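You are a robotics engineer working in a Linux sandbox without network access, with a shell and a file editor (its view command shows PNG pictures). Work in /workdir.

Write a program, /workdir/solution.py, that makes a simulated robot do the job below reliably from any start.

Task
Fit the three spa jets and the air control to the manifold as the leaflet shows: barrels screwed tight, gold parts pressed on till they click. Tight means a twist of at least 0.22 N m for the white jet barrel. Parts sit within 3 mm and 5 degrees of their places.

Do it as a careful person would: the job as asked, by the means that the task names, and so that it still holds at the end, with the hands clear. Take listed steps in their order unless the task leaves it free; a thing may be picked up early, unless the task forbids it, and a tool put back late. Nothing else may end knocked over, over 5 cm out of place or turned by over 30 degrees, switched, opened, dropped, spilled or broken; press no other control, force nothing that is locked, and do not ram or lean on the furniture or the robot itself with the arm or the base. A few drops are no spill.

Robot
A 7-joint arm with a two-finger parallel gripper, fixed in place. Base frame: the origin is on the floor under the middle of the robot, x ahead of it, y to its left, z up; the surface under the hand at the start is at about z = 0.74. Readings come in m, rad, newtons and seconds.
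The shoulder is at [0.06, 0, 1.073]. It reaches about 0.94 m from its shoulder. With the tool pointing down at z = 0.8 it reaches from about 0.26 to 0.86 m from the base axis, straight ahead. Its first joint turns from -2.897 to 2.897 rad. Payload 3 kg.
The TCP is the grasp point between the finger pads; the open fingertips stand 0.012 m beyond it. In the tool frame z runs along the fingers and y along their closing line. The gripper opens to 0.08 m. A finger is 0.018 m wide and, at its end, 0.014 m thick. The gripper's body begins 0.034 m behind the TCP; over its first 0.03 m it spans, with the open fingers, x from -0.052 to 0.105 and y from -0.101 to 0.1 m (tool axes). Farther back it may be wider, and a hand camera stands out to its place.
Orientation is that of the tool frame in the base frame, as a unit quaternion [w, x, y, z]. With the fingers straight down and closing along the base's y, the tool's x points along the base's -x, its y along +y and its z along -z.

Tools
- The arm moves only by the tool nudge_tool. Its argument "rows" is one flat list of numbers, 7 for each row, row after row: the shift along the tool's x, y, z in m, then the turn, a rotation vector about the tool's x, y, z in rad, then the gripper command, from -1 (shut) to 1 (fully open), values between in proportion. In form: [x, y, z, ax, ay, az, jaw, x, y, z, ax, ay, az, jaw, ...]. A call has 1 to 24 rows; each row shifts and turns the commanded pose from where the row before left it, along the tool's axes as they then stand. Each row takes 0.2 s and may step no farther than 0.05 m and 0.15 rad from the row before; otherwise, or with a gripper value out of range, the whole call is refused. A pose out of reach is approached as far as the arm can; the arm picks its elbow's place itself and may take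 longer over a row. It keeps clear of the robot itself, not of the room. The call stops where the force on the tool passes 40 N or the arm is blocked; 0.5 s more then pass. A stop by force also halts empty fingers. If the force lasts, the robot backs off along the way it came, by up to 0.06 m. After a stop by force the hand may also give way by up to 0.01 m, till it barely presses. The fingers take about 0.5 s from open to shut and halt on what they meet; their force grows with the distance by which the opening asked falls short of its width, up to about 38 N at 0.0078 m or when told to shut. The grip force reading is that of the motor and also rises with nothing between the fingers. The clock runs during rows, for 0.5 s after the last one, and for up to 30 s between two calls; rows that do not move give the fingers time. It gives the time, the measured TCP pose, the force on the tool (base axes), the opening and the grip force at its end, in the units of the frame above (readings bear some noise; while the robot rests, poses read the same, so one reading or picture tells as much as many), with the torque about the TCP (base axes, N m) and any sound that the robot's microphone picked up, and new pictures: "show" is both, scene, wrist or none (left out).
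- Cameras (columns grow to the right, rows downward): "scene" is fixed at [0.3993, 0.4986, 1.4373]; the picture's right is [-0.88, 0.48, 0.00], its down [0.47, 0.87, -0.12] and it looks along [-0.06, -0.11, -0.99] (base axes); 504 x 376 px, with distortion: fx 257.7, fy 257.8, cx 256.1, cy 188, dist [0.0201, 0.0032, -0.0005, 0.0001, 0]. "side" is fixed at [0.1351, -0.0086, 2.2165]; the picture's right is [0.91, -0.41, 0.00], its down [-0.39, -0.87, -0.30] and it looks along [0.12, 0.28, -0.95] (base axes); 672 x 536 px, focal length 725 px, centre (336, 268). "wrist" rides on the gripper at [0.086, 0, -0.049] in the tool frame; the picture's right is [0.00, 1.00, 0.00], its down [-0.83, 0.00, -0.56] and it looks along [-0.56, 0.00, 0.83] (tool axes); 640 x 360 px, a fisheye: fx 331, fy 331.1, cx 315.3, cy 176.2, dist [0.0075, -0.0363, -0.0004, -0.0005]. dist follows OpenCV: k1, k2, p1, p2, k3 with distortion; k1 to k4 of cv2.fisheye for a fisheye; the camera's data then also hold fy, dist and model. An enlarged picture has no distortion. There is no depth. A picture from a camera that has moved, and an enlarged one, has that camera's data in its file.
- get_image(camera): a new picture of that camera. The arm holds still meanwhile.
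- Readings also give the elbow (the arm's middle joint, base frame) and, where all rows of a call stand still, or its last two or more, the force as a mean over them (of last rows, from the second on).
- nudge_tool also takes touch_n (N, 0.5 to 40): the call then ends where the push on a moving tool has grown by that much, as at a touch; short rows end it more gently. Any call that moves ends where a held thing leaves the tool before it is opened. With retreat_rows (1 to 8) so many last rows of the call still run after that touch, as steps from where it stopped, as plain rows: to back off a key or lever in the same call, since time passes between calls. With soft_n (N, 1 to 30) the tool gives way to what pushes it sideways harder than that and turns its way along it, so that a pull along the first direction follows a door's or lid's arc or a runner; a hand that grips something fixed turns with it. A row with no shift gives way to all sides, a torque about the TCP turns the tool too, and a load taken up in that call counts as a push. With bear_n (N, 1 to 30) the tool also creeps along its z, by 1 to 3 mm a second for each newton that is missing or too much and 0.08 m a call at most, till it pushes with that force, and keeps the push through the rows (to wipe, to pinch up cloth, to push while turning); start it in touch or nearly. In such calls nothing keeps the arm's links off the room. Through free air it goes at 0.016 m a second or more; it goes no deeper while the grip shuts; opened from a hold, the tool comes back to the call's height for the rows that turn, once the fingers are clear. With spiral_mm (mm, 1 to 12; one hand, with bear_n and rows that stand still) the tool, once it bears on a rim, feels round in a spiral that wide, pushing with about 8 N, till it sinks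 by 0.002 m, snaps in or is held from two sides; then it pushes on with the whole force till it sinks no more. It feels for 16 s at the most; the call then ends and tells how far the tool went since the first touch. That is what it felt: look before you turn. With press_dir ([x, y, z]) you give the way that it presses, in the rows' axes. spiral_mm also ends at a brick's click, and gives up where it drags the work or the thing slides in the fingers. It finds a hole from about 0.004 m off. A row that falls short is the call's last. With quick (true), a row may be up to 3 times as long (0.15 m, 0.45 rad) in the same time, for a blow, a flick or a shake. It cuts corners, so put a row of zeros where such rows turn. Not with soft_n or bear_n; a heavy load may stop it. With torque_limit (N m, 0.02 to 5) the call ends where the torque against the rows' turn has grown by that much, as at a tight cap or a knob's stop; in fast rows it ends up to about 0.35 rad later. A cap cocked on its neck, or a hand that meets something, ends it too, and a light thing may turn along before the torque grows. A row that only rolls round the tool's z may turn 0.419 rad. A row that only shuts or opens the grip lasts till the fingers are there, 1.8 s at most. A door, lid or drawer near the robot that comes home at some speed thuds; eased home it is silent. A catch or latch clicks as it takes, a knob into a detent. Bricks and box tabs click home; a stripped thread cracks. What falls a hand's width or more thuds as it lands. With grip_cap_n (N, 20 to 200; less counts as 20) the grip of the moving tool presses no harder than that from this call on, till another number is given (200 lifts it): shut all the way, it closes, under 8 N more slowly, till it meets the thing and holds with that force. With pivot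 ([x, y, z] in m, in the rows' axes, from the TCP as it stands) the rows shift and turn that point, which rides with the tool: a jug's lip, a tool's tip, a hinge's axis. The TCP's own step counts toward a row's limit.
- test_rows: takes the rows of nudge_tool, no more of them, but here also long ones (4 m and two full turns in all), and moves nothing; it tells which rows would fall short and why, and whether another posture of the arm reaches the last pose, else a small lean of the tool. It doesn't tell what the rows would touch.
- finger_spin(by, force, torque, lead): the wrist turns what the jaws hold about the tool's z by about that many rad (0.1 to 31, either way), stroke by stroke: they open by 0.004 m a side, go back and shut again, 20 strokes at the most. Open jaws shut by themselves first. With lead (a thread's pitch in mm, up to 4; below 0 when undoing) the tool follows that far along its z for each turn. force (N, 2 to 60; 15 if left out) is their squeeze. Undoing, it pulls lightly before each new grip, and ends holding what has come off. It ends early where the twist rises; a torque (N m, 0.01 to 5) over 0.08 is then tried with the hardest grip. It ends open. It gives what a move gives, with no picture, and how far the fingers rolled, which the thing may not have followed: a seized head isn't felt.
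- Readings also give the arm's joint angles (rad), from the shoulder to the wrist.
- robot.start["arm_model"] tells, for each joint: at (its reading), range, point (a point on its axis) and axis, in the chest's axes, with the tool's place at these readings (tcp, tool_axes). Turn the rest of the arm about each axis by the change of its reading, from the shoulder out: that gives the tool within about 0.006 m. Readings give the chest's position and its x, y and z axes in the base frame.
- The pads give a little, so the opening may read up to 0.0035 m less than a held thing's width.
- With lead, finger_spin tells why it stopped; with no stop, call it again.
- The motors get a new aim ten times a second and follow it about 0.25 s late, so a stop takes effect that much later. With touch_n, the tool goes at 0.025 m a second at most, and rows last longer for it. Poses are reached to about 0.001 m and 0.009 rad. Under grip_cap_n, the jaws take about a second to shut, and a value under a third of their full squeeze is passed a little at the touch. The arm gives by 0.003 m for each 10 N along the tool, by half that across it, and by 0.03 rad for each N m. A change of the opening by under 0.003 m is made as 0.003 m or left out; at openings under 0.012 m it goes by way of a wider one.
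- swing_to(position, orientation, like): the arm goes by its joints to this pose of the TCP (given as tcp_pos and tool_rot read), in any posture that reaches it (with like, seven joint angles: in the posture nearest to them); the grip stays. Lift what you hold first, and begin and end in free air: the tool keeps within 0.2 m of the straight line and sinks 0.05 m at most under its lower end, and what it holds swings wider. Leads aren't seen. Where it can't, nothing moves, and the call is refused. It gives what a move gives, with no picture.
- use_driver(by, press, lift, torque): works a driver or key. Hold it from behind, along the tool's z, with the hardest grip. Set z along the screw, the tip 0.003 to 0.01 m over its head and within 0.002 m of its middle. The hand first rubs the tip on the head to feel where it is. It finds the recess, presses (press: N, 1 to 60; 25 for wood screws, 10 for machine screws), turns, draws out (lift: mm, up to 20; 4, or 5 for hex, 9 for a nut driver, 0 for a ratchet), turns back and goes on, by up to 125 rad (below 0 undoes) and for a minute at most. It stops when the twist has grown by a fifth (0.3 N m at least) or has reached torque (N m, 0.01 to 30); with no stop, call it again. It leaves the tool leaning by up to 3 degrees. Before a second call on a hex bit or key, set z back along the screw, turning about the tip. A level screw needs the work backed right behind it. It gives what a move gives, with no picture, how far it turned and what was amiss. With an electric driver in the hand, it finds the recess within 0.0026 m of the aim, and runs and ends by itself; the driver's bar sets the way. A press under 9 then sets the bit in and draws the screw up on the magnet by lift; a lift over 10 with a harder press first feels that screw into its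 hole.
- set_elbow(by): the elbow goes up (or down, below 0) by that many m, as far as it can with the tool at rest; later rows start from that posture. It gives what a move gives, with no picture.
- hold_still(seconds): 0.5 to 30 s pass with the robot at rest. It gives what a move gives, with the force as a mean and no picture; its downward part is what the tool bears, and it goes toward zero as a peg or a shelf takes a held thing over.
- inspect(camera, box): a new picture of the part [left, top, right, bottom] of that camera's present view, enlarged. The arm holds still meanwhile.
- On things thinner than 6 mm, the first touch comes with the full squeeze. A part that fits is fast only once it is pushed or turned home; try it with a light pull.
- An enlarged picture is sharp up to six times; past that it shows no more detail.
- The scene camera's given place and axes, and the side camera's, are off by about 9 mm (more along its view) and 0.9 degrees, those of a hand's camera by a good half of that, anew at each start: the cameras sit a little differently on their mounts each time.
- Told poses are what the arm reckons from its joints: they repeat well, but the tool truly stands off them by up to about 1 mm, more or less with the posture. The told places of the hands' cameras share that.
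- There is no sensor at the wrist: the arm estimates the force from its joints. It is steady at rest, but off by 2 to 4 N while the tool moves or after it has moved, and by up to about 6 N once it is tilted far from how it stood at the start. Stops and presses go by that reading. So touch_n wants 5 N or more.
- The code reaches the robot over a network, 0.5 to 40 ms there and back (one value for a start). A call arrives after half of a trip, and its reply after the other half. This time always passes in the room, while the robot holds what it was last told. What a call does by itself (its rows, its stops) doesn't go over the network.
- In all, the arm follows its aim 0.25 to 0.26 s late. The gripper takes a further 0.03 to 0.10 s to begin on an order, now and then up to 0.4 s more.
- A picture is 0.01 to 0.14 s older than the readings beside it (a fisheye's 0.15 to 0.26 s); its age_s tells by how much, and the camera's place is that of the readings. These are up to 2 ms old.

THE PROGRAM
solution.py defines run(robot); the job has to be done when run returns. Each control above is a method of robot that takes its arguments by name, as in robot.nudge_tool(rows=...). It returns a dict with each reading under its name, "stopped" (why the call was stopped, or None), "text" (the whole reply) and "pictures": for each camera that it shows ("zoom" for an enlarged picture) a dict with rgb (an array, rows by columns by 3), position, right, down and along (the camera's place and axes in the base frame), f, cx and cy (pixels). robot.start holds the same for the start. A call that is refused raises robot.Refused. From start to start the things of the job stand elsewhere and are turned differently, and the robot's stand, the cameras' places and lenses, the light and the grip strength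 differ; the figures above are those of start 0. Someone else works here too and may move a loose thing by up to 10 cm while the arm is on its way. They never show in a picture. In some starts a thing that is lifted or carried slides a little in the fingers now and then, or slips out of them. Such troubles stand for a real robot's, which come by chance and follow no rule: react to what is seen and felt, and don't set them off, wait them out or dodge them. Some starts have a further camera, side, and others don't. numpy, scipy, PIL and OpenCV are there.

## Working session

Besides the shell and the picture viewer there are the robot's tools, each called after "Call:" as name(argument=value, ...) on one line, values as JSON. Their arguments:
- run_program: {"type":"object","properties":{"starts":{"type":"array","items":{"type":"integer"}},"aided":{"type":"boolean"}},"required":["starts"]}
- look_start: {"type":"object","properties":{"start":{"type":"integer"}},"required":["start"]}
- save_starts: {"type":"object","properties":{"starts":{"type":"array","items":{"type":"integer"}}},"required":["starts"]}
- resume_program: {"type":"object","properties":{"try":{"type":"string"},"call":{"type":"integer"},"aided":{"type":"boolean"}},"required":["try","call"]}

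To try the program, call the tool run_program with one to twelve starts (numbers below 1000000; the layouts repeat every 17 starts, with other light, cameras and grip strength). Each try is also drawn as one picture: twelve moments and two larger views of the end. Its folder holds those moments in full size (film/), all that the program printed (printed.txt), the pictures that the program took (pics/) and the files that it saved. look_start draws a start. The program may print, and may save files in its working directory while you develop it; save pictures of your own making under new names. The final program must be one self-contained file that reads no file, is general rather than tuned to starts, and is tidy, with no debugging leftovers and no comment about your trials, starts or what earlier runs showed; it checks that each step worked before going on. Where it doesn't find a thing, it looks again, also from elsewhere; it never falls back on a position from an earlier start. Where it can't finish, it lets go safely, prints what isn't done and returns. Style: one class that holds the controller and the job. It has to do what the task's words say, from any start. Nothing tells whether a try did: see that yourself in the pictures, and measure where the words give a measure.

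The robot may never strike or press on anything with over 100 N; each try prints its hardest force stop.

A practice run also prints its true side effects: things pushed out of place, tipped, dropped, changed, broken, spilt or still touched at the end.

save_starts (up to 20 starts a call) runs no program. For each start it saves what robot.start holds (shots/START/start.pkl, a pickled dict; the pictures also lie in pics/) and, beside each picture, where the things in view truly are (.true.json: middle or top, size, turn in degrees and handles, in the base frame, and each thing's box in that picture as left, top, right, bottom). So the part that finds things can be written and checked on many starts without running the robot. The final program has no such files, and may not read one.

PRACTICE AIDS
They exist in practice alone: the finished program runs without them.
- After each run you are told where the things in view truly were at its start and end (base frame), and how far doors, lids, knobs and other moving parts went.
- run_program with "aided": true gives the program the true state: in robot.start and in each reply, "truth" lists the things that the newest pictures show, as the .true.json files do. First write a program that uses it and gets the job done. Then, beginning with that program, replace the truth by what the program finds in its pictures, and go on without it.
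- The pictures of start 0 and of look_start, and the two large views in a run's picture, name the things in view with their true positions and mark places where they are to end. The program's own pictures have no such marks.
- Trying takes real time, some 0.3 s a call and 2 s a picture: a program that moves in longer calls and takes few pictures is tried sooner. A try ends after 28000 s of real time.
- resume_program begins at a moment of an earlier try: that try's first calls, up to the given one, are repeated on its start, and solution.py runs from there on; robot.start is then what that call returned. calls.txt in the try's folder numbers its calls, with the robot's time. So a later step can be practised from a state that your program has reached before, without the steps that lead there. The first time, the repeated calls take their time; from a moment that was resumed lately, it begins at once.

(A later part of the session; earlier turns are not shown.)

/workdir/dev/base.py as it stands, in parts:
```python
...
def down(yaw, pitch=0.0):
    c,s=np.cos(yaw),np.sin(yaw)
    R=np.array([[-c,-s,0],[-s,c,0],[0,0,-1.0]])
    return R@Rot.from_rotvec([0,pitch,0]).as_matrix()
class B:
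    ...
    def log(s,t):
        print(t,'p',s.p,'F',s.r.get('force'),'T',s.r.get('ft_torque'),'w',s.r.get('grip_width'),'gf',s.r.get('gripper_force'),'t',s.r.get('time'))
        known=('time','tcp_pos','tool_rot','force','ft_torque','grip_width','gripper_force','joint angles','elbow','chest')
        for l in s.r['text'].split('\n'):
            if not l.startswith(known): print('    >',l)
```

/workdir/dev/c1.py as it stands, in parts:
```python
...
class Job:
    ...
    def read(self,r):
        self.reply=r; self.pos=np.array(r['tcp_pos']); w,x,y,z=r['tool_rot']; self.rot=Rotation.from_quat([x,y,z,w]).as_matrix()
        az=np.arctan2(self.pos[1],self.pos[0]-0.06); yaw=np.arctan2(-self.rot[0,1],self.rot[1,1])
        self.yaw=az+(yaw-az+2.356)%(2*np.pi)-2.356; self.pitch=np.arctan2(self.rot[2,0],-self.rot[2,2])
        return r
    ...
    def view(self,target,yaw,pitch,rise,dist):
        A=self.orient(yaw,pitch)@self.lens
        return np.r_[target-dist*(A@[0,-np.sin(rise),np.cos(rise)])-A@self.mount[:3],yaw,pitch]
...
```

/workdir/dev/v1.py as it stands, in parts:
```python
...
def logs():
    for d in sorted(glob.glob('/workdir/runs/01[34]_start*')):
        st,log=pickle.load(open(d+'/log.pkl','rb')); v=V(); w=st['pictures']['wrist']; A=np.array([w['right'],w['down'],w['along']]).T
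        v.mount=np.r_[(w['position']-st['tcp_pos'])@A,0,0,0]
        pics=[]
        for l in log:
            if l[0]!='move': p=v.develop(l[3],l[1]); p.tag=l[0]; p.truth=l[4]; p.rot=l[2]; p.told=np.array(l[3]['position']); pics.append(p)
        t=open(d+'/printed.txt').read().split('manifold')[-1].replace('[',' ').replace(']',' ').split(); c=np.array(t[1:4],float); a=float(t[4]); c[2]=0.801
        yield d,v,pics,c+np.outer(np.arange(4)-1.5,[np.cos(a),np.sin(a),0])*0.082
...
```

View /workdir/pics/m.png

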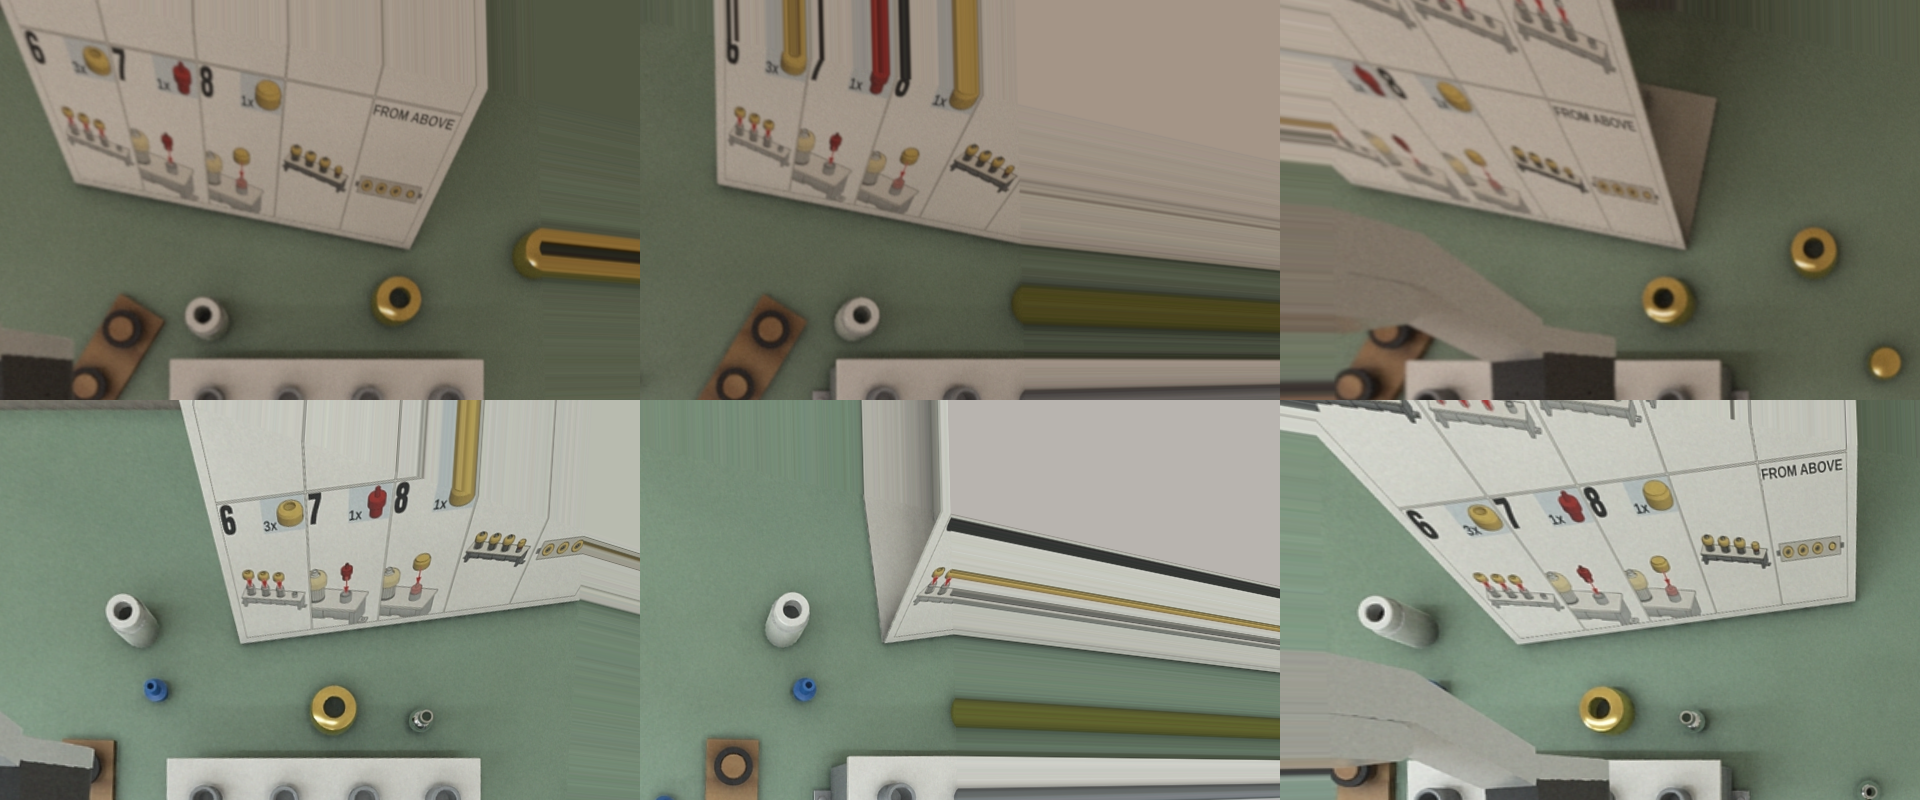

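```bash
cd /workdir; cat > dev/sol.py <<'E'
"""Fits three spa jets and the air control to the manifold, guided by the wrist camera.

A pose is the array [x, y, z, yaw, pitch] of the TCP. At pitch 0 the fingers point down and the
wrist camera looks toward the yaw; a positive pitch raises the camera's side of the hand.
"""
from itertools import product
from types import SimpleNamespace as Record

import cv2
import numpy as np
from scipy.optimize import least_squares
from scipy.spatial.transform import Rotation

MM = 0.001
UP = np.array([0.0, 0.0, 1.0])

# Half sections in mm, as (radius, height over the foot, 1 where the edge shows as a crease).
SECTIONS = {
    "port": [(10.5, 0, 0), (15.05, 0, 1), (15.05, 18.6, 0), (14.1, 20.1, 1), (11.5, 20.1, 1),
             (10.5, 19.1, 1)],
    "gasket": [(15.5, 0, 0), (23, 0, 0), (23, 4, 1), (15.5, 4, 1)],
    "nozzle": [(4, 0, 1), (9.3, 0, 1), (10, 0.7, 0), (10, 11.7, 0), (13.5, 11.7, 0),
               (13.5, 14.7, 1), (7.5, 16.2, 0), (7.25, 28.8, 1), (4, 28.8, 1)],
    "barrel": [(15.5, 0, 1), (22.5, 0, 1), (22.5, 33.5, 0), (22.1, 35.4, 1), (19.1, 35.4, 0),
               (19.1, 44.6, 0), (18.1, 45.7, 1), (11.5, 45.7, 0), (10.5, 44.6, 1),
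               (10.5, 33.7, 0), (15.5, 33.7, 0)],
    "spout": [(5.45, 0, 1), (8.8, 0, 1), (10, 1.2, 0), (10, 7, 0), (13.1, 8.1, 0), (14, 14.6, 0),
              (12.6, 19, 0), (7.5, 25.1, 0), (7.5, 33.1, 1), (5.45, 33.1, 1)],
    "ring": [(20.5, 0, 1), (28.6, 0, 1), (28.6, 13, 0), (26.1, 21.6, 1), (13.2, 25.4, 1),
             (13.3, 22.2, 0), (19.5, 10, 0)],
    "spool": [(0, 0, 0), (9.3, 0, 1), (10, 0.8, 0), (10, 15.5, 0), (14, 15.5, 0), (14, 27.2, 1),
              (4, 27.2, 0), (4, 39, 0), (3, 40, 1), (0, 40, 0)],
    "cap": [(4.5, 0, 1), (18, 0, 1), (20.1, 2.5, 0), (20.1, 14.5, 0), (17.1, 22, 1), (0, 23, 0),
            (0, 13, 0), (4.5, 13, 0)],
}
# Per part: its colour, then in mm: the width gripped, the TCP's height over the foot in that
# grip, the height of the widest place, and the foot's height over the plate when it is home.
PARTS = {
    "gasket": ("black", 46, 9, 2, 0),
    "nozzle": ("blue", 15, 29.5, 13, 8.2),
    "barrel": ("pale", 45, 28, 22, 4),
    "spout": ("pale", 15, 37.5, 14.6, 42),
    "ring": ("gold", 57, 14.5, 7, 40),
    "spool": ("red", 28, 28, 21, 4.6),
    "cap": ("gold", 40, 15, 8, 32),
}
JETS, AIR = (1, 2, 3), 0
STEPS = [(kind, port) for kind in ("gasket", "nozzle", "barrel", "spout", "ring") for port in JETS]
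STEPS += [("spool", AIR), ("cap", AIR)]

TABLE_GUESS = 0.74
PLATE_HEIGHT, PLATE_HALF, PORT_PITCH = 0.062, (0.168, 0.046), 0.082
PEG_HEIGHT, PEG_PITCH = 0.018, 0.08
LEAFLET_HALF, LEAFLET_DEPTH, LEAFLET_HEIGHT, LEAFLET_LEAN = 0.213, 0.195, 0.29, 0.577
THREAD_PITCH, THREAD_TRAVEL, TIGHT = 2.0, 0.006, 0.32

# The hand in tool axes, as boxes (x0, x1, y0, y1, z0, z1) in mm; a finger's y is from its pad.
FINGER = [(-9, 9, 0, 14, -2, 12), (-10, 10, 0, 20, -12, -2), (-11, 11, 0, 26, -34, -12)]
BODY = [(-21, 21, -101, 101, -45, -34), (-30, 30, -101, 101, -100, -45),
        (-52, -30, -32, 32, -81, -45), (30, 73, -14, 14, -83, -58), (73, 108, -14, 14, -83, -50),
        (-48, 48, -48, 48, -230, -100)]
SHOULDER = np.array([0.06, 0.0, 1.073])
ARM_SPAN = 0.712
YAW_RANGE = (-1.6, 3.25)
VIEW_LIMIT = 0.3


class Setback(Exception):
    """An attempt went wrong in a way that a new attempt may mend."""


class Unfinished(Exception):
    """The job can't go on."""


class SpaJetFitter:
    """The controller and the job."""

    def __init__(self, robot):
        self.robot = robot
        self.heard = ""
        self.take_reading(robot.start)
        self.aim = self.pose[:3], self.rot
        self.opening = 0.08
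        self.held = None
        wrist = robot.start["pictures"]["wrist"]
        axes = np.array([wrist["right"], wrist["down"], wrist["along"]]).T
        self.lens = Record(axes=self.rot.T @ axes, f=wrist["f"], size=wrist["rgb"].shape[1::-1],
                           centre=np.array([wrist["cx"], wrist["cy"]]))
        self.mount = np.r_[(wrist["position"] - self.pose[:3]) @ axes, 0, 0, 0]
        self.finger, self.body = self.box_points(FINGER), self.box_points(BODY)
        self.shapes = {kind: self.make_shape(kind) for kind in SECTIONS}
        self.table = TABLE_GUESS
        self.ports = self.heading = self.leaflet = self.strip = self.table_edge = None
        self.table_hue = self.white_hue = None
        self.things, self.fitted = [], []

    # ---------------------------------------------------------------- geometry

    @staticmethod
    def unit(vector):
        return vector / (np.linalg.norm(vector, axis=-1, keepdims=True) + 1e-12)

    @staticmethod
    def level(angle):
        """The horizontal unit vector at this heading."""
        return np.array([np.cos(angle), np.sin(angle), 0.0])

    @staticmethod
    def orient(yaw, pitch):
        c, s, cp, sp = np.cos(yaw), np.sin(yaw), np.cos(pitch), np.sin(pitch)
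        return np.array([[-c * cp, -s, -c * sp], [-s * cp, c, -s * sp], [sp, 0, -cp]])

    @staticmethod
    def azimuth(point):
        return np.arctan2(point[1], point[0] - SHOULDER[0])

    @staticmethod
    def box_points(boxes):
        """Points spread over the faces of these boxes."""
        clouds = []
        for box in boxes:
            low, high = np.array(box[::2]), np.array(box[1::2])
            step = 10 if high[2] > -60 else 24
            ticks = [np.linspace(a, b, int(np.ceil((b - a) / step)) + 1) for a, b in zip(low, high)]
            cloud = np.array(list(product(*ticks)))
            clouds.append(cloud[((cloud == low) | (cloud == high)).any(1)])
        return np.vstack(clouds) * MM

    def frame(self, axis):
        """Three rows of a frame whose last row is this axis."""
        side = self.unit(np.cross(np.eye(3)[np.abs(axis).argmin()], axis))
        return np.array([side, np.cross(axis, side), axis])

    @staticmethod
    def raster(layers):
        """A map, in cells of 0.1 mm, of the inside of sections given as (kind, lift in m)."""
        solid = np.zeros((700, 400), np.uint8)
        for kind, lift in layers:
            section = np.array(SECTIONS[kind])[:, :2] + [0, 5 + lift / MM]
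            cv2.fillPoly(solid, [np.round(section * 10).astype(np.int32)], 1)
        solid[[0, -1]] = 0
        return cv2.erode(solid, np.ones((5, 5), np.uint8))

    def make_shape(self, kind):
        section = np.array(SECTIONS[kind], float)
        shape = Record(kind=kind, section=section[:, :2] * MM, crease=section[:, 2] > 0,
                       solid=self.raster([(kind, 0)]))
        shape.radius, shape.height = shape.section.max(0)
        if kind in PARTS:
            shape.colour = PARTS[kind][0]
            shape.width, shape.grip, shape.waist, shape.seat = np.array(PARTS[kind][1:]) * MM
        return shape

    @staticmethod
    def underside(shape, axis):
        """How far a part with this axis reaches below the middle of its foot."""
        radius, height = shape.section.T
        return np.max(radius * np.hypot(*axis[:2]) - height * axis[2])

    def rest_tilts(self, shape):
        """The tilts at which a part can lie still on a level surface."""
        both = np.vstack([shape.section, shape.section * [-1, 1]]).astype(np.float32)
        hull = cv2.convexHull(both)[:, 0]
        sides = np.roll(hull, -1, 0) - hull
        middle = np.array([0, 0.48 * shape.height])
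        share = ((middle - hull) * sides).sum(1) / (sides ** 2).sum(1)
        tilts = np.abs(np.arctan2(sides[:, 1], sides[:, 0]))
        long = np.linalg.norm(sides, axis=1) > 3.5 * MM
        return np.unique(np.round(tilts[long & (np.abs(share - 0.5) < 1.0)], 3))

    def manifold_point(self, along, ahead=0.0, height=0.0):
        """A point by its way toward the jets' end, toward the labels' side and over the table."""
        middle = np.r_[self.ports.mean(0)[:2], self.table + height]
        return middle + along * self.level(self.heading) + ahead * self.level(self.heading + np.pi / 2)

    # ---------------------------------------------------------------- clearance

    def stack_blocks(self):
        """The ports and what is fitted to them, as blocks.

        A block is a rounded upright box: (x, y, heading, half length, half width, rounding, top).
        """
        layers = [(self.shapes["port"], port, 0.0) for port in range(4)]
        layers += [(self.shapes[kind], port, self.shapes[kind].seat) for kind, port in self.fitted]
        return [(*self.ports[port, :2], 0, 0, 0, shape.radius, self.ports[port, 2] + seat + shape.height)
                for shape, port, seat in layers]

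    def manifold_blocks(self):
        middle = (*self.ports.mean(0)[:2], self.heading)
        return [(*middle, *PLATE_HALF, 0, self.ports[0, 2]),
                (*middle, PLATE_HALF[0] + 0.03, 0.014, 0, self.table + 0.012)]

    def leaflet_blocks(self):
        """The leaning leaflet and its stand, as a flight of steps."""
        if self.leaflet is None:
            return []
        foot, heading = self.leaflet
        heights = np.linspace(0, LEAFLET_HEIGHT, 16)
        blocks = []
        for low, high in zip(heights, heights[1:]):
            front = low * LEAFLET_LEAN
            middle = foot + (front + LEAFLET_DEPTH) / 2 * self.level(heading - np.pi / 2)
            blocks.append((*middle[:2], heading, LEAFLET_HALF, (LEAFLET_DEPTH - front) / 2, 0.006,
                           self.table + high))
        return blocks

    def obstacles(self, without=None):
        blocks = self.stack_blocks() + self.manifold_blocks() + self.leaflet_blocks()
        if self.strip is not None:
            middle, heading = self.strip
            blocks.append((*middle[:2], heading, 0.112, 0.032, 0, self.table + 0.008))
            for way in (-PEG_PITCH, 0, PEG_PITCH):
                peg = middle + way * self.level(heading)
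                blocks.append((*peg[:2], 0, 0, 0, 0.019, self.table + PEG_HEIGHT + 0.005))
        for thing in self.things:
            if thing is not without:
                shape = thing.shape
                spread = shape.radius if thing.sure and thing.axis[2] > 0.99 else (
                    np.hypot(shape.radius, shape.height / 2) + (0 if thing.sure else 0.004))
                top = thing.foot[2] + self.underside(shape, -thing.axis)
                blocks.append((*self.middle(thing)[:2], 0, 0, 0, spread, top))
        return np.array(blocks)

    @staticmethod
    def middle(thing):
        return thing.foot + thing.axis * thing.shape.height / 2

    @staticmethod
    def gaps(points, blocks):
        """The horizontal distance from each point to each block."""
        dx, dy = points[:, :1] - blocks[:, 0], points[:, 1:2] - blocks[:, 1]
        c, s = np.cos(blocks[:, 2]), np.sin(blocks[:, 2])
        return np.hypot(np.maximum(np.abs(dx * c + dy * s) - blocks[:, 3], 0),
                        np.maximum(np.abs(dy * c - dx * s) - blocks[:, 4], 0)) - blocks[:, 5]

    def wrist(self, pose):
        """Where the arm's wrist joint stands for this pose."""
        along = self.orient(*pose[3:])[:, 2]
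        inward = -self.level(self.azimuth(pose))
        return pose[:3] - 0.207 * along + 0.088 * self.unit(inward - along * (inward @ along))

    def overreach(self, pose):
        return np.linalg.norm(self.wrist(pose) - SHOULDER) - ARM_SPAN

    def reachable(self, pose):
        return (self.overreach(pose) < 0 and np.hypot(*pose[:2]) > 0.29
                and YAW_RANGE[0] <= pose[3] - self.azimuth(pose) <= YAW_RANGE[1])

    def hand(self, pose, opening):
        """Points on the hand and wrist at this pose."""
        finger = self.finger + [0, opening / 2, 0]
        points = np.vstack([finger, finger * [1, -1, 1], self.body]) @ self.orient(*pose[3:]).T
        ball = 0.068 * self.unit(np.array(list(product((-1.0, 0, 1), repeat=3))))
        return np.vstack([points + pose[:3], ball + self.wrist(pose)])

    def clearance(self, pose, opening, blocks):
        """The hand's least distance from the blocks; room overhead counts threefold."""
        points = self.hand(pose, opening)
        if points[:, 2].min() < self.table + 0.5 * MM:
            return -1.0
        blocks = blocks[self.gaps(pose[None], blocks)[0] < 0.26]
        points = points[points[:, 2] < blocks[:, 6].max(initial=0) + 0.02]
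        over = 3 * (points[:, 2:] - blocks[:, 6])
        return np.maximum(self.gaps(points, blocks), over).min(initial=0.06)

    def safe_height(self, pose, blocks, margin=0.02):
        """The least TCP height at this place that keeps the hand and its load clear."""
        points = self.hand(pose, self.opening)
        if self.held is not None:
            rot, shape = self.orient(*pose[3:]), self.held.shape
            turn = np.linspace(0, 2 * np.pi, 16, endpoint=False)
            load = np.vstack([np.c_[r * np.cos(turn), r * np.sin(turn), np.full(16, z)]
                              for r, z in shape.section]) @ self.frame(rot @ self.held.axis)
            points = np.vstack([points, load + pose[:3] + rot @ self.held.foot])
        blocks = blocks[self.gaps(pose[None], blocks)[0] < 0.26]
        tops = np.where(self.gaps(points, blocks) < margin, blocks[:, 6], 0).max(1, initial=self.table)
        return pose[2] + (tops - points[:, 2]).max() + margin

    # ---------------------------------------------------------------- motion

    def take_reading(self, reply):
        w, x, y, z = reply["tool_rot"]
        self.rot = Rotation.from_quat([x, y, z, w]).as_matrix()
        position = np.array(reply["tcp_pos"])
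        self.pose = np.r_[position, self.wrap_yaw(np.arctan2(-self.rot[0, 1], self.rot[1, 1]), position),
                          np.arctan2(self.rot[2, 0], -self.rot[2, 2])]
        self.width = reply["grip_width"]
        self.heard += " ".join(line for line in reply["text"].splitlines() if line.startswith("heard"))
        return reply

    def wrap_yaw(self, yaw, position):
        """The same yaw, counted so that the last joint can turn there."""
        middle = self.azimuth(position) + np.mean(YAW_RANGE)
        return middle + (yaw - middle + np.pi) % (2 * np.pi) - np.pi

    def rows(self, legs, speed):
        """The rows that lead from the commanded pose along each leg, a pose or a chain of poses."""
        rows, (position, rot) = [], self.aim
        last = np.r_[position, self.pose[3:]]
        for leg in legs:
            chain = np.vstack([last, leg])
            steps = np.diff(chain, axis=0)
            ticks = np.r_[0, np.cumsum(np.maximum(np.linalg.norm(steps[:, :3], axis=1) / (0.2 * speed),
                                                  np.linalg.norm(steps[:, 3:], axis=1) / 0.13) + 1e-9)]
            for tick in np.linspace(0, ticks[-1], int(ticks[-1]) + 2)[1:]:
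                last = np.array([np.interp(tick, ticks, column) for column in chain.T])
                turned = self.orient(*last[3:])
                rows.append([*(last[:3] - position) @ rot,
                             *Rotation.from_matrix(rot.T @ turned).as_rotvec(), self.opening / 0.04 - 1])
                position, rot = last[:3], turned
        return rows

    def send(self, rows, **options):
        """Runs rows; tells why they were stopped, if they were."""
        for first in range(0, len(rows), 24):
            reply = self.take_reading(
                self.robot.nudge_tool(rows=np.ravel(rows[first:first + 24]).tolist(), **options))
            if reply["stopped"] or "short" in reply["text"]:
                self.aim = self.pose[:3], self.rot
                stopped = reply["stopped"] or "a row fell short"
                if "left the tool" in stopped:
                    self.held = None
                    raise Setback("the part slipped out of the fingers")
                return stopped
        return None

    def still(self, count=1):
        return [[0, 0, 0, 0, 0, 0, self.opening / 0.04 - 1]] * count

    def move(self, *legs, speed=0.24, **options):
        """Follows the legs; tells whether the hand arrived."""
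        stopped = self.send(self.rows(legs, speed) + self.still(0 if options else 2), **options)
        goal = np.atleast_2d(legs[-1])[-1]
        rot = self.orient(*goal[3:])
        miss, twist = self.pose[:3] - goal[:3], Rotation.from_matrix(self.rot @ rot.T).as_rotvec()
        arrived = not stopped and np.linalg.norm(miss) < 4 * MM and np.linalg.norm(twist) < 0.04
        self.aim = self.pose[:3], self.rot
        if arrived:
            self.aim = goal[:3] + 0.3 * miss, Rotation.from_rotvec(0.3 * twist).as_matrix() @ rot
        return arrived

    def set_opening(self, opening):
        self.opening = float(np.clip(opening, 0, 0.08))
        self.send(self.still())

    @staticmethod
    def raised(pose, by):
        return pose + [0, 0, by, 0, 0]

    def route(self, goal):
        """The lowest short way to the goal, as legs: straight up, across, straight down."""
        blocks = self.obstacles()
        start, best = self.pose, None
        for detour in (0.0, 0.08, 0.16):
            length = np.linalg.norm((goal - start)[:2])
            count = int(max(length / 0.02, np.linalg.norm((goal - start)[3:]) / 0.12)) + 2
            share = np.linspace(0, 1, count)[:, None]
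            way = start + share * (goal - start)
            way[:, :3] += detour * np.minimum(4 * np.minimum(share, 1 - share), 1) * self.level(
                self.heading + np.pi / 2)
            way[:, 2] = min(start[2], goal[2])
            for pose in way[1:-1]:
                pose[:3] -= 1.2 * max(self.overreach(pose), 0) * self.level(self.azimuth(pose))
            need = np.array([max(self.safe_height(pose, blocks), pose[2]) for pose in way])
            need[[0, -1]] = np.maximum(need[[0, -1]], [start[2], goal[2]])
            run = np.r_[0, np.cumsum(np.maximum(np.linalg.norm(np.diff(way[:, :2], axis=0), axis=1),
                                                0.15 * np.linalg.norm(np.diff(way[:, 3:], axis=0), axis=1)))]
            way[:, 2] = (need - 1.2 * np.abs(run - run[:, None])).max(1)
            excess = way[:, 2].max() - max(start[2], goal[2])
            cost = run[-1] + 4 * excess + 10 * (np.hypot(*way[:, :2].T).min() < 0.285)
            if best is None or cost < best[0]:
                best = cost, way
            if excess < 0.05:
                break
        return best[1][0], best[1], goal

    def travel(self, goal):
        for _ in range(3):
            if self.move(*self.route(goal), speed=0.24 if self.held is None else 0.15):
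                return
        raise Setback("the hand didn't get to its place")

    # ---------------------------------------------------------------- pictures

    def camera(self, picture, mount=None):
        """The place and axes of the camera that took the picture."""
        if picture.tcp is None:
            return picture.eye, picture.axes
        mount = self.mount if mount is None else mount
        return (picture.tcp + picture.axes @ mount[:3],
                picture.axes @ Rotation.from_rotvec(mount[3:]).as_matrix())

    def project(self, picture, points, mount=None):
        eye, axes = self.camera(picture, mount)
        rays = (points - eye) @ axes
        return picture.centre + picture.f * rays[..., :2] / np.maximum(rays[..., 2:], 1e-3)

    def scale(self, picture, point):
        """Pixels per metre at this point."""
        eye, axes = self.camera(picture)
        return picture.f / ((point - eye) @ axes[:, 2])

    def in_view(self, picture, points, border=2):
        """Which points lie in the picture and clear of the fingers."""
        pixels = self.project(picture, points)
        inside = ((pixels > border) & (pixels < np.array(picture.rgb.shape[1::-1]) - border)).all(-1)
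        return inside & ((picture.tcp is None) | (pixels[..., 1] < picture.centre[1] + VIEW_LIMIT * picture.f))

    @staticmethod
    def sample(image, pixels):
        pixels = pixels.astype(np.float32)
        return cv2.remap(image, pixels[..., 0], pixels[..., 1], cv2.INTER_LINEAR,
                         borderMode=cv2.BORDER_REPLICATE)

    @staticmethod
    def develop(shot, tcp=None):
        """A picture with its camera, its hues and its edge strengths by direction."""
        rgb = shot["rgb"].astype(np.float32)
        soft = cv2.GaussianBlur(np.sqrt(rgb + 8), (0, 0), 1.0)
        grain = max(0.06, 2 * np.median(np.linalg.norm(np.gradient(soft, axis=1), axis=2)))
        dy, dx = np.gradient(cv2.resize(soft, None, fx=0.5, fy=0.5, interpolation=cv2.INTER_AREA), axis=(0, 1))
        full = np.sqrt((dx ** 2 + dy ** 2).sum(2)) + 1e-6
        ridges = [np.minimum(full / (4 * grain), 1)
                  * (np.linalg.norm(dx * np.cos(a) + dy * np.sin(a), axis=2) / full) ** 8
                  for a in np.arange(8) * np.pi / 8]
        red, green, blue = np.log(soft ** 2).transpose(2, 0, 1)
        axes = Rotation.from_matrix(np.array([shot["right"], shot["down"], shot["along"]]).T)
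        return Record(rgb=rgb, soft=soft, grain=grain, ridges=np.array(ridges, np.float32),
                      hues=np.dstack([red - green, blue - green, green]), tcp=tcp,
                      eye=np.array(shot["position"]), axes=axes.as_matrix(), f=shot["f"],
                      centre=np.array([shot["cx"], shot["cy"]]))

    def shoot(self, point=None, half_size=None):
        """An enlarged wrist picture of what lies round a point, or of the whole view."""
        pixel, half = self.lens.centre - [0, 33], 240
        if point is not None:
            ray = self.unit((point - self.pose[:3]) @ self.rot @ self.lens.axes - self.mount[:3])
            pixel = self.lens.centre + self.lens.f * np.arccos(ray[2]) * self.unit(ray[:2])
            distance = np.linalg.norm((point - self.pose[:3]) @ self.rot @ self.lens.axes - self.mount[:3])
            half = self.lens.f * np.arctan2(half_size, distance)
        pixel = np.clip(pixel, 8, np.array(self.lens.size) - 8)
        half = np.minimum(half, np.minimum(pixel, self.lens.size - pixel))
        reply = self.robot.inspect(camera="wrist", box=[int(v) for v in (*pixel - half, *pixel + half)])
        return self.develop(reply["pictures"]["zoom"], self.pose[:3].copy())

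    def view_pose(self, point, yaw, pitch, rise, distance):
        """The pose from which the point shows so far above the camera's axis, at this distance."""
        axes = self.orient(yaw, pitch) @ self.lens.axes
        eye = point - distance * (axes @ [0, -np.sin(rise), np.cos(rise)])
        return np.r_[eye - axes @ self.mount[:3], yaw, pitch]

    def eye(self, pose):
        return pose[:3] + self.orient(*pose[3:]) @ self.lens.axes @ self.mount[:3]

    def go_look(self, point, yaw, pitch=0.0, distance=0.2, unlike=None):
        """Moves to a clear, steep view of the point, with the hand turned about as asked."""
        options = []
        for turn, tilt, rise, more in product(np.arange(-6, 7) * np.pi / 6, (pitch, 0, 0.3, 0.6, -0.3),
                                              (0.38, 0.2, 0.0, -0.12), (0, 0.05)):
            pose = self.view_pose(point, yaw + turn, tilt, rise, distance + more)
            if self.reachable(pose):
                sight = self.unit(self.eye(pose) - point)
                cost = np.arccos(sight[2]) + 0.6 * abs(turn) + 1.5 * abs(tilt - pitch) + 2 * more
                if unlike is None or sight @ unlike < np.cos(0.45):
                    options.append((cost, pose))
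        blocks = self.obstacles()
        walls = np.array(self.stack_blocks() + self.manifold_blocks() + self.leaflet_blocks())
        walls = walls[self.gaps(point[None], walls)[0] > 0]
        best = None
        for cost, pose in sorted(options, key=lambda option: option[0]):
            if best is not None and cost > best[0]:
                break
            if self.clearance(pose, self.opening, blocks) > 0.025:
                line = point + np.linspace(0, 1, 25)[:, None] * (self.eye(pose) - point)
                gap = np.where(line[:, 2:] < walls[:, 6], self.gaps(line, walls), 1).min()
                cost += 40 * max(0.02 - gap, 0)
                if best is None or cost < best[0]:
                    best = cost, pose
        if best is None:
            raise Setback("there is no view of the place")
        self.travel(best[1])

    # ---------------------------------------------------------------- matching shapes to edges

    def outline(self, shape, eye):
        """Points and tangents of the edges that show to an eye given in the part's own frame."""
        r, z = shape.section.T
        dr, dz = (np.roll(shape.section, -1, 0) - shape.section).T
        away, bearing = np.hypot(*eye[:2]) + 1e-6, np.arctan2(eye[1], eye[0])
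        turn = np.linspace(0, 2 * np.pi, 90, endpoint=False)
        facing = dz[:, None] * (away * np.cos(turn - bearing) - r[:, None]) > (dr * (eye[2] - z))[:, None]
        before = np.roll(facing, 1, 0)
        i, j = np.nonzero(np.where(shape.crease[:, None], facing | before, facing != before) & (r[:, None] > 0))
        c, s = np.cos(turn[j]), np.sin(turn[j])
        points, tangents = [np.c_[r[i] * c, r[i] * s, z[i]]], [np.c_[-s, c, 0 * c]]
        for i in np.nonzero(dz > 0.5 * MM)[0]:
            grazing = (r[i] + dr[i] / dz[i] * (eye[2] - z[i])) / away
            if abs(grazing) < 1:
                count = int(np.hypot(dr[i], dz[i]) / MM) + 1
                share = (np.arange(count)[:, None] + 0.5) / count
                for sign in (-1, 1):
                    outward = self.level(bearing + sign * np.arccos(grazing))
                    side = dr[i] * outward + dz[i] * UP
                    points.append(r[i] * outward + z[i] * UP + share * side)
                    tangents.append(np.tile(self.unit(side), (count, 1)))
        points, tangents = np.vstack(points), np.vstack(tangents)
        march = points[:, None] + self.unit(eye - points)[:, None] * np.arange(0.5, 60, 0.6)[:, None] * MM
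        hidden = shape.solid[np.clip((march[..., 2] * 1e4 + 50.5).astype(int), 0, 699),
                             np.minimum((np.hypot(march[..., 0], march[..., 1]) * 1e4 + 0.5).astype(int), 399)]
        shown = ~hidden.any(1)
        return points[shown], tangents[shown]

    def edges(self, picture, shape, foot, axis):
        """A part's expected edges: their offsets from its foot, their pixels and their normals."""
        frame = self.frame(axis)
        points, tangents = self.outline(shape, frame @ (self.camera(picture)[0] - foot))
        points, tangents = points @ frame, tangents @ frame
        pixels = self.project(picture, foot + points)
        along = self.unit(self.project(picture, foot + points + 1e-4 * tangents) - pixels)
        return points, pixels, along[:, ::-1] * [1, -1]

    def snap(self, picture, pixels, normals, reach):
        """The way along each normal to the nearest clear edge, and how much to trust it."""
        steps = np.arange(-reach - 1.5, reach + 1.6, 0.5)
        strip = self.sample(picture.soft, pixels[:, None] + normals[:, None] * steps[:, None])
        slope = np.linalg.norm(strip[:, 2:] - strip[:, :-2], axis=-1)
        left, mid, right, steps = slope[:, :-2], slope[:, 1:-1], slope[:, 2:], steps[2:-2]
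        peaks = np.where((mid >= left) & (mid > right), np.sqrt(mid) * np.exp(-(steps / reach) ** 2), 0)
        best = np.arange(len(pixels)), peaks.argmax(1)
        left, mid, right = left[best], mid[best], right[best]
        way = steps[best[1]] + 0.25 * np.clip((left - right) / np.minimum(left - 2 * mid + right, -1e-9), -2, 2)
        usable = (peaks[best] > 0) & (pixels.min(1) > 3) & (pixels.max(1) < len(picture.soft) - 4)
        return way, np.clip(mid / picture.grain - 1, 0, 1) * usable

    @staticmethod
    def best_shift(picture, pixels, normals, reach):
        """The shift in pixels that lays these edges best onto the picture's, and its score."""
        reach, size = int(reach / 2) + 1, picture.ridges.shape[1]
        ridges = np.pad(picture.ridges, ((0, 0), (2 * reach,) * 2, (2 * reach,) * 2))
        bins = np.round(np.arctan2(normals[:, 1], normals[:, 0]) / np.pi * 8).astype(int) % 8
        total = np.zeros((2 * reach + 1,) * 2, np.float32)
        for (u, v), direction in zip(np.round((pixels - 0.5) / 2).astype(int) + reach, bins):
            if min(u, v) >= 0 and max(u, v) < size + 2 * reach:
                total += ridges[direction, v:v + 2 * reach + 1, u:u + 2 * reach + 1]
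        row, column = np.unravel_index(total.argmax(), total.shape)
        return 2.0 * (np.array([column, row]) - reach), total.max() / len(pixels)

    def refine(self, pictures, shape, foot, axis, slack, basis):
        """Moves a part onto the pictures' edges; slack is its play along and about the basis."""
        pivot = foot + axis * shape.height / 2
        spread = np.r_[slack, np.full(2 * len(pictures) - 2, 0.5 * MM)]
        scales = [self.scale(picture, pivot) for picture in pictures]

        def state(x):
            x = x * spread
            drifts = np.r_[0, 0, x[6:]].reshape(-1, 2) * np.array(scales)[:, None]
            return Rotation.from_rotvec(basis @ x[3:6]).as_matrix(), pivot + basis @ x[:3], drifts

        def misses(x):
            turn, centre, drifts = state(x)
            return np.concatenate([
                ((self.project(picture, centre + points @ turn.T) + drift - goals) * normals).sum(1)
                / max(1.0, 0.3 * MM * scale)
                for picture, scale, drift, (points, goals, normals) in zip(pictures, scales, drifts, links)])

        x = np.zeros(len(spread))
        for reach in (1.4, 0.8, 0.5):
            turn, centre, drifts = state(x)
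            now = centre + turn @ (foot - pivot)
            links, trust = [], []
            for picture, scale, drift in zip(pictures, scales, drifts):
                points, pixels, normals = self.edges(picture, shape, now, turn @ axis)
                way, weight = self.snap(picture, pixels + drift, normals, max(2.0, reach * MM * scale))
                links.append(((points + now - centre) @ turn, pixels + drift + normals * way[:, None], normals))
                trust.append(weight)
            trust = np.concatenate(trust)
            x = least_squares(lambda x: np.r_[x, 0.5 * trust * np.arcsinh(2 * misses(x))], x, max_nfev=6).x
        turn, centre, _ = state(x)
        return Record(shape=shape, foot=centre + turn @ (foot - pivot), axis=turn @ axis,
                      support=np.mean(trust * (np.abs(misses(x)) < 1)))

    def match(self, pictures, guesses, search, slack, basis=np.eye(3), keep=1):
        """The best supported part among guesses (shape, foot, axis, normal of its plane of drift)."""
        picture, ranked = pictures[0], []
        eye, axes = self.camera(picture)
        for shape, foot, axis, normal in guesses:
            centre = foot + axis * shape.height / 2
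            _, pixels, normals = self.edges(picture, shape, foot, axis)
            shift, score = self.best_shift(picture, pixels, normals, search * self.scale(picture, centre))
            ray = axes @ np.r_[(self.project(picture, centre) + shift - picture.centre) / picture.f, 1]
            moved = eye + ray * ((centre - eye) @ normal) / (ray @ normal)
            ranked.append((score, shape, foot + moved - centre, axis))
        ranked.sort(key=lambda entry: -entry[0])
        fits = [self.refine(pictures, *entry[1:], slack, basis) for entry in ranked[:keep]]
        return max(fits, key=lambda fit: fit.support)

    # ---------------------------------------------------------------- finding things

    def ground(self, middle, half, cell, height):
        """A square grid of points at this height, rows along y."""
        ticks = np.arange(-half, half, cell)
        return np.stack(np.broadcast_arrays(middle[0] + ticks[None], middle[1] + ticks[:, None], height), -1)

    def best_place(self, grid, layers, headings, rate):
        """The place and heading that rate best; rate reads the layers by offsets along and ahead."""
        cell, size = grid[0, 1, 0] - grid[0, 0, 0], len(grid)
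        pad = int(0.25 / cell)
        layers = [np.pad(layer, pad, mode="edge") for layer in layers]
        best = -np.inf, None, None
        for heading in headings:
            def read(layer, alongs, aheads, heading=heading):
                offsets = [along * self.level(heading) + ahead * self.level(heading + np.pi / 2)
                           for along, ahead in product(alongs, aheads)]
                corners = np.round(np.array(offsets)[:, :2] / cell).astype(int) + pad
                return np.array([layers[layer][j:j + size, i:i + size] for i, j in corners])
            rating = rate(read)
            place = np.unravel_index(rating.argmax(), rating.shape)
            if rating[place] > best[0]:
                best = rating[place], grid[place].copy(), heading
        return best

    def spot_manifold(self, picture):
        """Looks for the white plate with four darker ports in a row; tells how well it matched."""
        grid = self.ground((0.2, 0.0), 0.8, 4 * MM, self.table + PLATE_HEIGHT + 0.006)
        pale = self.sample(picture.rgb.min(2), self.project(picture, grid)) * self.in_view(picture, grid) + 5
        layers = [np.log(cv2.GaussianBlur(pale, (0, 0), 1)),
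                  cv2.erode(np.log(cv2.GaussianBlur(pale, (0, 0), 2)), np.ones((3, 3)))]
        row = (np.arange(4) - 1.5) * PORT_PITCH

        def rate(read):
            plate = read(0, (-0.15, -PORT_PITCH, 0, PORT_PITCH, 0.15), (-0.025, 0.025))
            white = plate.mean(0)
            ports = np.minimum(white - read(1, row, [0]).max(0), 0.6)
            beside = white - np.maximum(read(0, row, [-0.065]).mean(0), read(0, row, [0.065]).mean(0))
            return ports + np.minimum(ports, beside) - 2 * (white - plate.min(0))

        rating, middle, heading = self.best_place(grid, layers, np.radians(np.arange(0, 180, 2)), rate)
        if rating > 0.15:
            middle[2] = self.table + PLATE_HEIGHT
            self.heading = self.azimuth(middle) + (heading - self.azimuth(middle)) % np.pi
            self.ports = middle + np.outer(row, self.level(self.heading))
        return rating

    def calibrate(self, pictures):
        """Solves for the camera's true mount and the ports' places from views of the ports."""
        shape, given, links = self.shapes["port"], self.mount.copy(), []
        sightings = [(n, port) for n, port in product(range(len(pictures)), range(4))
                     if self.in_view(pictures[n], self.ports[port] + 0.02 * UP, 40)]

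        def state(x):
            drifts = x[15:].reshape(-1, 2) * [[picture.f / 0.2] for picture in pictures]
            return x[:6], np.c_[x[6:14].reshape(4, 2), np.full(4, x[14])], drifts

        def misses(x):
            mount, ports, drifts = state(x)
            return [((self.project(pictures[n], ports[port] + points, mount) + drifts[n] - goals) * normals).sum(1)
                    for (n, port), (points, goals, normals) in zip(sightings, links)]

        x = np.r_[given, self.ports[:, :2].ravel(), self.ports[0, 2], np.zeros(2 * len(pictures))]
        for reach in (None, 5, 3, 2):
            drifts, links, trust = state(x)[2], [], []
            for n, port in sightings:
                picture, foot = pictures[n], self.ports[port]
                points, pixels, normals = self.edges(picture, shape, foot, UP)
                if reach is None:
                    shift = self.best_shift(picture, pixels, normals, 0.028 * self.scale(picture, foot))[0]
                    weight = np.full(len(pixels), 0.2)
                else:
                    way, weight = self.snap(picture, pixels + drifts[n], normals, reach)
                    shift = drifts[n] + normals * way[:, None]
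                links.append((points, pixels + shift, normals))
                trust.append(weight)
            weights, sharp = 0.3 * np.concatenate(trust), 4.0 if reach is None else 0.7
            x = least_squares(lambda x: np.r_[(x[:6] - given) / 0.01, x[15:] / (0.3 * MM),
                                              weights * np.arcsinh(np.concatenate(misses(x)) / sharp)],
                              x, x_scale=MM, max_nfev=10).x
            self.mount, self.ports, _ = state(x)
        self.table = self.ports[0, 2] - PLATE_HEIGHT
        row = self.ports[3] - self.ports[0]
        self.heading += (np.arctan2(row[1], row[0]) - self.heading + np.pi) % (2 * np.pi) - np.pi
        support = np.median([np.mean(weight * (np.abs(miss) < 1)) for weight, miss in zip(trust, misses(x))])
        spacing = np.linalg.norm(np.diff(self.ports, axis=0), axis=1)
        return support > 0.5 and np.ptp(spacing) < 2 * MM

    def hues_at(self, picture, alongs, aheads, height):
        points = np.array([[self.manifold_point(along, ahead, height) for along in alongs] for ahead in aheads])
        return self.sample(picture.hues, self.project(picture, points))[self.in_view(picture, points)]

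    def learn_hues(self, picture):
        """Takes the hues of the bare table and of white from the manifold's surroundings."""
        beside = self.hues_at(picture, np.linspace(-0.25, 0.25, 50), (-0.11, -0.08, 0.08, 0.11), 0)
        plate = self.hues_at(picture, (-PORT_PITCH, 0, PORT_PITCH), np.linspace(-0.03, 0.03, 9), PLATE_HEIGHT)
        self.table_hue, self.white_hue = np.median(beside, 0), np.median(plate, 0)

    def labels_ahead(self, picture):
        """Whether the ports' labels lie on the side that puts AIR at the first port."""
        alongs = np.add.outer((np.arange(4) - 1.5) * PORT_PITCH, np.linspace(-0.012, 0.012, 13)).ravel()
        ahead, behind = (self.hues_at(picture, alongs, side * np.linspace(0.032, 0.04, 5), PLATE_HEIGHT)[:, 2]
                         for side in (1, -1))
        return ahead.std() > behind.std()

    def map_table(self, pictures):
        """Finds the table's outline and the foot of the leaflet; tells whether the leaflet showed."""
        grid = self.ground(self.manifold_point(0), 0.76, 4 * MM, self.table)
        bare = np.zeros(grid.shape[:2], np.float32)
        seen = np.zeros(grid.shape[:2], bool)
        for picture in pictures:
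            hues = self.sample(cv2.GaussianBlur(picture.hues, (0, 0), 1), self.project(picture, grid))
            shown = self.in_view(picture, grid)
            bare[shown & (np.linalg.norm((hues - self.table_hue)[..., :2], axis=-1) < 0.085)] = 1
            seen |= shown
        solid = cv2.morphologyEx(bare.astype(np.uint8), cv2.MORPH_OPEN, np.ones((7, 7), np.uint8))
        _, labels, stats, _ = cv2.connectedComponentsWithStats(solid)
        top = grid[labels == 1 + stats[1:, cv2.CC_STAT_AREA].argmax()]
        self.table_edge = cv2.convexHull(top[:, :2].astype(np.float32))
        front = np.linspace(-0.2, 0.2, 15)

        def rate(read):
            edge = read(0, front, (0.005, 0.015)).mean(0) + read(1, front, (-0.005, -0.03)).mean(0)
            ends = (read(0, (-LEAFLET_HALF - 0.008, LEAFLET_HALF + 0.008), (-0.008, -0.016)).mean(0)
                    + read(1, (-LEAFLET_HALF + 0.006, LEAFLET_HALF - 0.006), (-0.008, -0.016)).mean(0))
            return edge + 0.5 * ends - 2 + 0.5 * read(2, (-0.2, 0.2), (-0.12,)).min(0)

        inside = np.zeros(grid.shape[:2], np.float32)
        cv2.fillConvexPoly(inside, np.round((self.table_edge - grid[0, 0, :2]) / (4 * MM)).astype(np.int32), 1)
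        layers = [cv2.GaussianBlur(layer, (0, 0), 0.8) for layer in (bare, seen * (1 - bare) * inside, inside)]
        rating, foot, heading = self.best_place(grid, layers, self.heading + np.radians(np.arange(-45, 46)), rate)
        if rating > 0.5:
            self.leaflet = foot, heading
        return rating > 0.5

    def inside_table(self, point):
        """How far inside the table's edge the point lies."""
        return cv2.pointPolygonTest(self.table_edge, (float(point[0]), float(point[1])), True)

    def shade(self, grid, eye, blocks, margin, lowest=None):
        """The cells of a level grid that these blocks, grown by the margin, hide from the eye."""
        mask = np.zeros(grid.shape[:2], np.uint8)
        cell, height = grid[0, 1, 0] - grid[0, 0, 0], grid[0, 0, 2]
        for x, y, heading, length, width, rounding, top in blocks:
            corners = []
            for angle in (np.arange(12) + 0.5) * np.pi / 6:
                c, s = np.cos(angle), np.sin(angle)
                along, ahead = np.sign(c) * length + c * (rounding + margin), np.sign(s) * width + s * (rounding + margin)
                corner = [x, y, 0] + along * self.level(heading) + ahead * self.level(heading + np.pi / 2)
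                for z in (self.table if lowest is None else lowest, min(top, eye[2] - 0.02)):
                    corners.append((eye + (corner - eye) * (eye[2] - height) / (eye[2] - z) - grid[0, 0])[:2] / cell)
            cv2.fillConvexPoly(mask, cv2.convexHull(np.round(corners).astype(np.int32)), 1)
        return mask > 0

    @staticmethod
    def disc(cells):
        return cv2.getStructuringElement(cv2.MORPH_ELLIPSE, (2 * int(cells) + 1,) * 2)

    def blobs(self, picture):
        """Patches of the parts' colours, seen from above, and the cells that were seen well."""
        eye, cell, plate = self.camera(picture)[0], 1.5 * MM, self.ports[0, 2]
        drop = eye[2] - self.table - 0.02
        grid = self.ground(eye, 1.1 * drop, cell, self.table + 0.02)
        blur = max(0.5, 0.4 * cell * picture.f / drop)
        hues = self.sample(cv2.GaussianBlur(picture.hues, (0, 0), blur), self.project(picture, grid))
        red, blue, light = (hues - self.white_hue).transpose(2, 0, 1)

        def grown(mask, by):
            return cv2.dilate(mask.astype(np.uint8), self.disc(by / cell)) > 0

        on_table = np.zeros(grid.shape[:2], np.uint8)
        edge = eye[:2] + (self.table_edge - eye[:2]) * drop / (drop + 0.02)
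        cv2.fillConvexPoly(on_table, np.round((edge - grid[0, 0, :2]) / cell).astype(np.int32), 1)
        shown = self.in_view(picture, grid)
        usable = (shown & (on_table > 0) & ~self.shade(grid, eye, self.leaflet_blocks(), 0.008)
                  & ~self.shade(grid, eye, self.stack_blocks(), 0.005, plate))
        manifold = self.shade(grid, eye, self.manifold_blocks(), 0.005)
        clean = (*self.manifold_point(0, -0.006)[:2], self.heading, PLATE_HALF[0] - 0.008, 0.032, 0, plate)
        on_plate = self.shade(grid, eye, [clean], 0, plate)
        masks = {"blue": (blue > 0.25) & (red < -0.15), "red": (red > 0.55) & (blue > -0.3),
                 "gold": (blue < -0.5) & (red < -0.45 * blue)}
        brown = (red > 0.12) & (blue < -0.12) & ~masks["red"] & ~grown(masks["gold"], 0.004)
        turn = np.arange(16) * np.pi / 8
        ring = [np.sort([np.roll(light, np.round(radius / cell * np.array([np.sin(a), np.cos(a)])).astype(int), (0, 1))
                         for a in turn], 0) for radius in (0.009, 0.019, 0.028)]
        darkness = np.minimum(ring[0][8], ring[2][8]) - ring[1][12]
        masks["black"] = grown((darkness > 0.3) & (ring[1][12] < -0.9), 0.006)
        taken = grown(masks["blue"] | masks["red"] | masks["gold"] | brown, 0.007) | grown(masks["black"], 0.024)
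        contrast = cv2.morphologyEx(light, cv2.MORPH_GRADIENT, self.disc(2))
        foreign = np.linalg.norm((hues - self.table_hue)[..., :2], axis=-1) > 0.075
        masks["pale"] = foreign & (contrast > 0.3) & ~taken & (on_plate | ~manifold) & ~grown(on_table == 0, 0.008)
        masks["brown"] = brown
        whole = ~grown(~shown, 0.003)
        steep = np.linalg.norm(grid[..., :2] - eye[:2], axis=-1) < 0.9 * drop
        found = []
        for colour, mask in masks.items():
            mask = cv2.morphologyEx((mask & usable).astype(np.uint8), cv2.MORPH_CLOSE, self.disc(4))
            for contour in cv2.findContours(mask, cv2.RETR_EXTERNAL, cv2.CHAIN_APPROX_NONE)[0]:
                (u, v), sides, angle = cv2.minAreaRect(contour)
                place = int(round(v)), int(round(u))
                if (cv2.contourArea(contour) * cell ** 2 > 50e-6 and steep[place]
                        and whole[contour[:, 0, 1], contour[:, 0, 0]].all()):
                    found.append(Record(colour=colour, point=grid[place], length=max(sides) * cell,
                                        breadth=min(sides) * cell, on_plate=on_plate[place],
                                        heading=np.radians(angle + 90 * (sides[0] < sides[1]))))
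        clear = ~grown(~(usable & (on_plate | ~manifold)), 0.02) & ~grown(~shown, 0.045) & steep
        return found, grid, clear

    def note_things(self, picture):
        """Brings the list of loose parts, and the gasket strip's place, up to date with a picture."""
        blobs, grid, clear = self.blobs(picture)
        eye, found = self.camera(picture)[0], []
        for blob in blobs:
            if blob.colour == "brown" and 0.2 < blob.length < 0.25 and blob.breadth < 0.085:
                self.strip = eye + (blob.point - eye) * (eye[2] - self.table - 0.008) / (eye[2] - blob.point[2]), blob.heading
        for blob in blobs:
            shapes = [self.shapes[kind] for kind in PARTS if PARTS[kind][0] == blob.colour]
            if not shapes or blob.length > 0.12:
                continue
            floor = self.ports[0, 2] if blob.on_plate else self.table
            if blob.colour == "black" and self.strip is not None:
                pegs = self.strip[0] + np.outer((-1, 0, 1), PEG_PITCH * self.level(self.strip[1]))
                floor += PEG_HEIGHT * (np.linalg.norm((pegs - blob.point)[:, :2], axis=1).min() < 0.025)
            guesses = []
            for shape in shapes:
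                centre = eye + (blob.point - eye) * (eye[2] - floor - shape.height / 2) / (eye[2] - blob.point[2])
                guesses.append((shape, centre - UP * shape.height / 2, UP, UP))
            thing = self.match([picture], guesses, 0.018, (0.01, 0.01, 1e-5, 1e-5, 1e-5, 1e-5), keep=2)
            thing.sure = thing.support > 0.55
            if not thing.sure:
                thing.shape, thing.foot = min(guesses, key=lambda guess: abs(2.1 * guess[0].radius - blob.length))[:2]
            thing.floor = floor
            found.append(thing)
        kept = []
        for thing in self.things:
            centre = self.middle(thing)
            spot = eye + (centre - eye) * (eye[2] - grid[0, 0, 2]) / (eye[2] - centre[2])
            column, row = np.round((spot - grid[0, 0])[:2] / (1.5 * MM)).astype(int)
            twins = [new for new in found if np.linalg.norm((self.middle(new) - centre)[:2]) < 0.022]
            in_sight = min(row, column) >= 0 and max(row, column) < len(grid) and clear[row, column]
            if twins and thing.sure and not in_sight and not any(new.sure for new in twins):
                found = [new for new in found if all(new is not twin for twin in twins)]
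                kept.append(thing)
            elif not twins and not in_sight:
                kept.append(thing)
        for thing in sorted(found, key=lambda new: -new.support):
            if all(np.linalg.norm((self.middle(thing) - self.middle(other))[:2]) > 0.022 for other in kept):
                kept.append(thing)
        self.things = kept
E
cat > dev/off.py <<'E'
import sys; sys.path.insert(0,'/workdir/dev')
from sol import *
import pickle,glob,time,json
np.set_printoptions(precision=1, suppress=True, linewidth=200)
NAMES={'gasket':'gasket','nozzle':'nozzle','barrel':'barrel','spout':'spout','ring':'ring','spool':'spool','knob':'cap'}
def logs(only=None):
    for d in sorted(glob.glob('/workdir/runs/01[34]_start*')):
        if only and d[-2:] not in only: continue
        st,log=pickle.load(open(d+'/log.pkl','rb')); j=SpaJetFitter(Record(start=st))
        pics=[j.develop(l[3],l[1]) for l in log if l[0]!='move']
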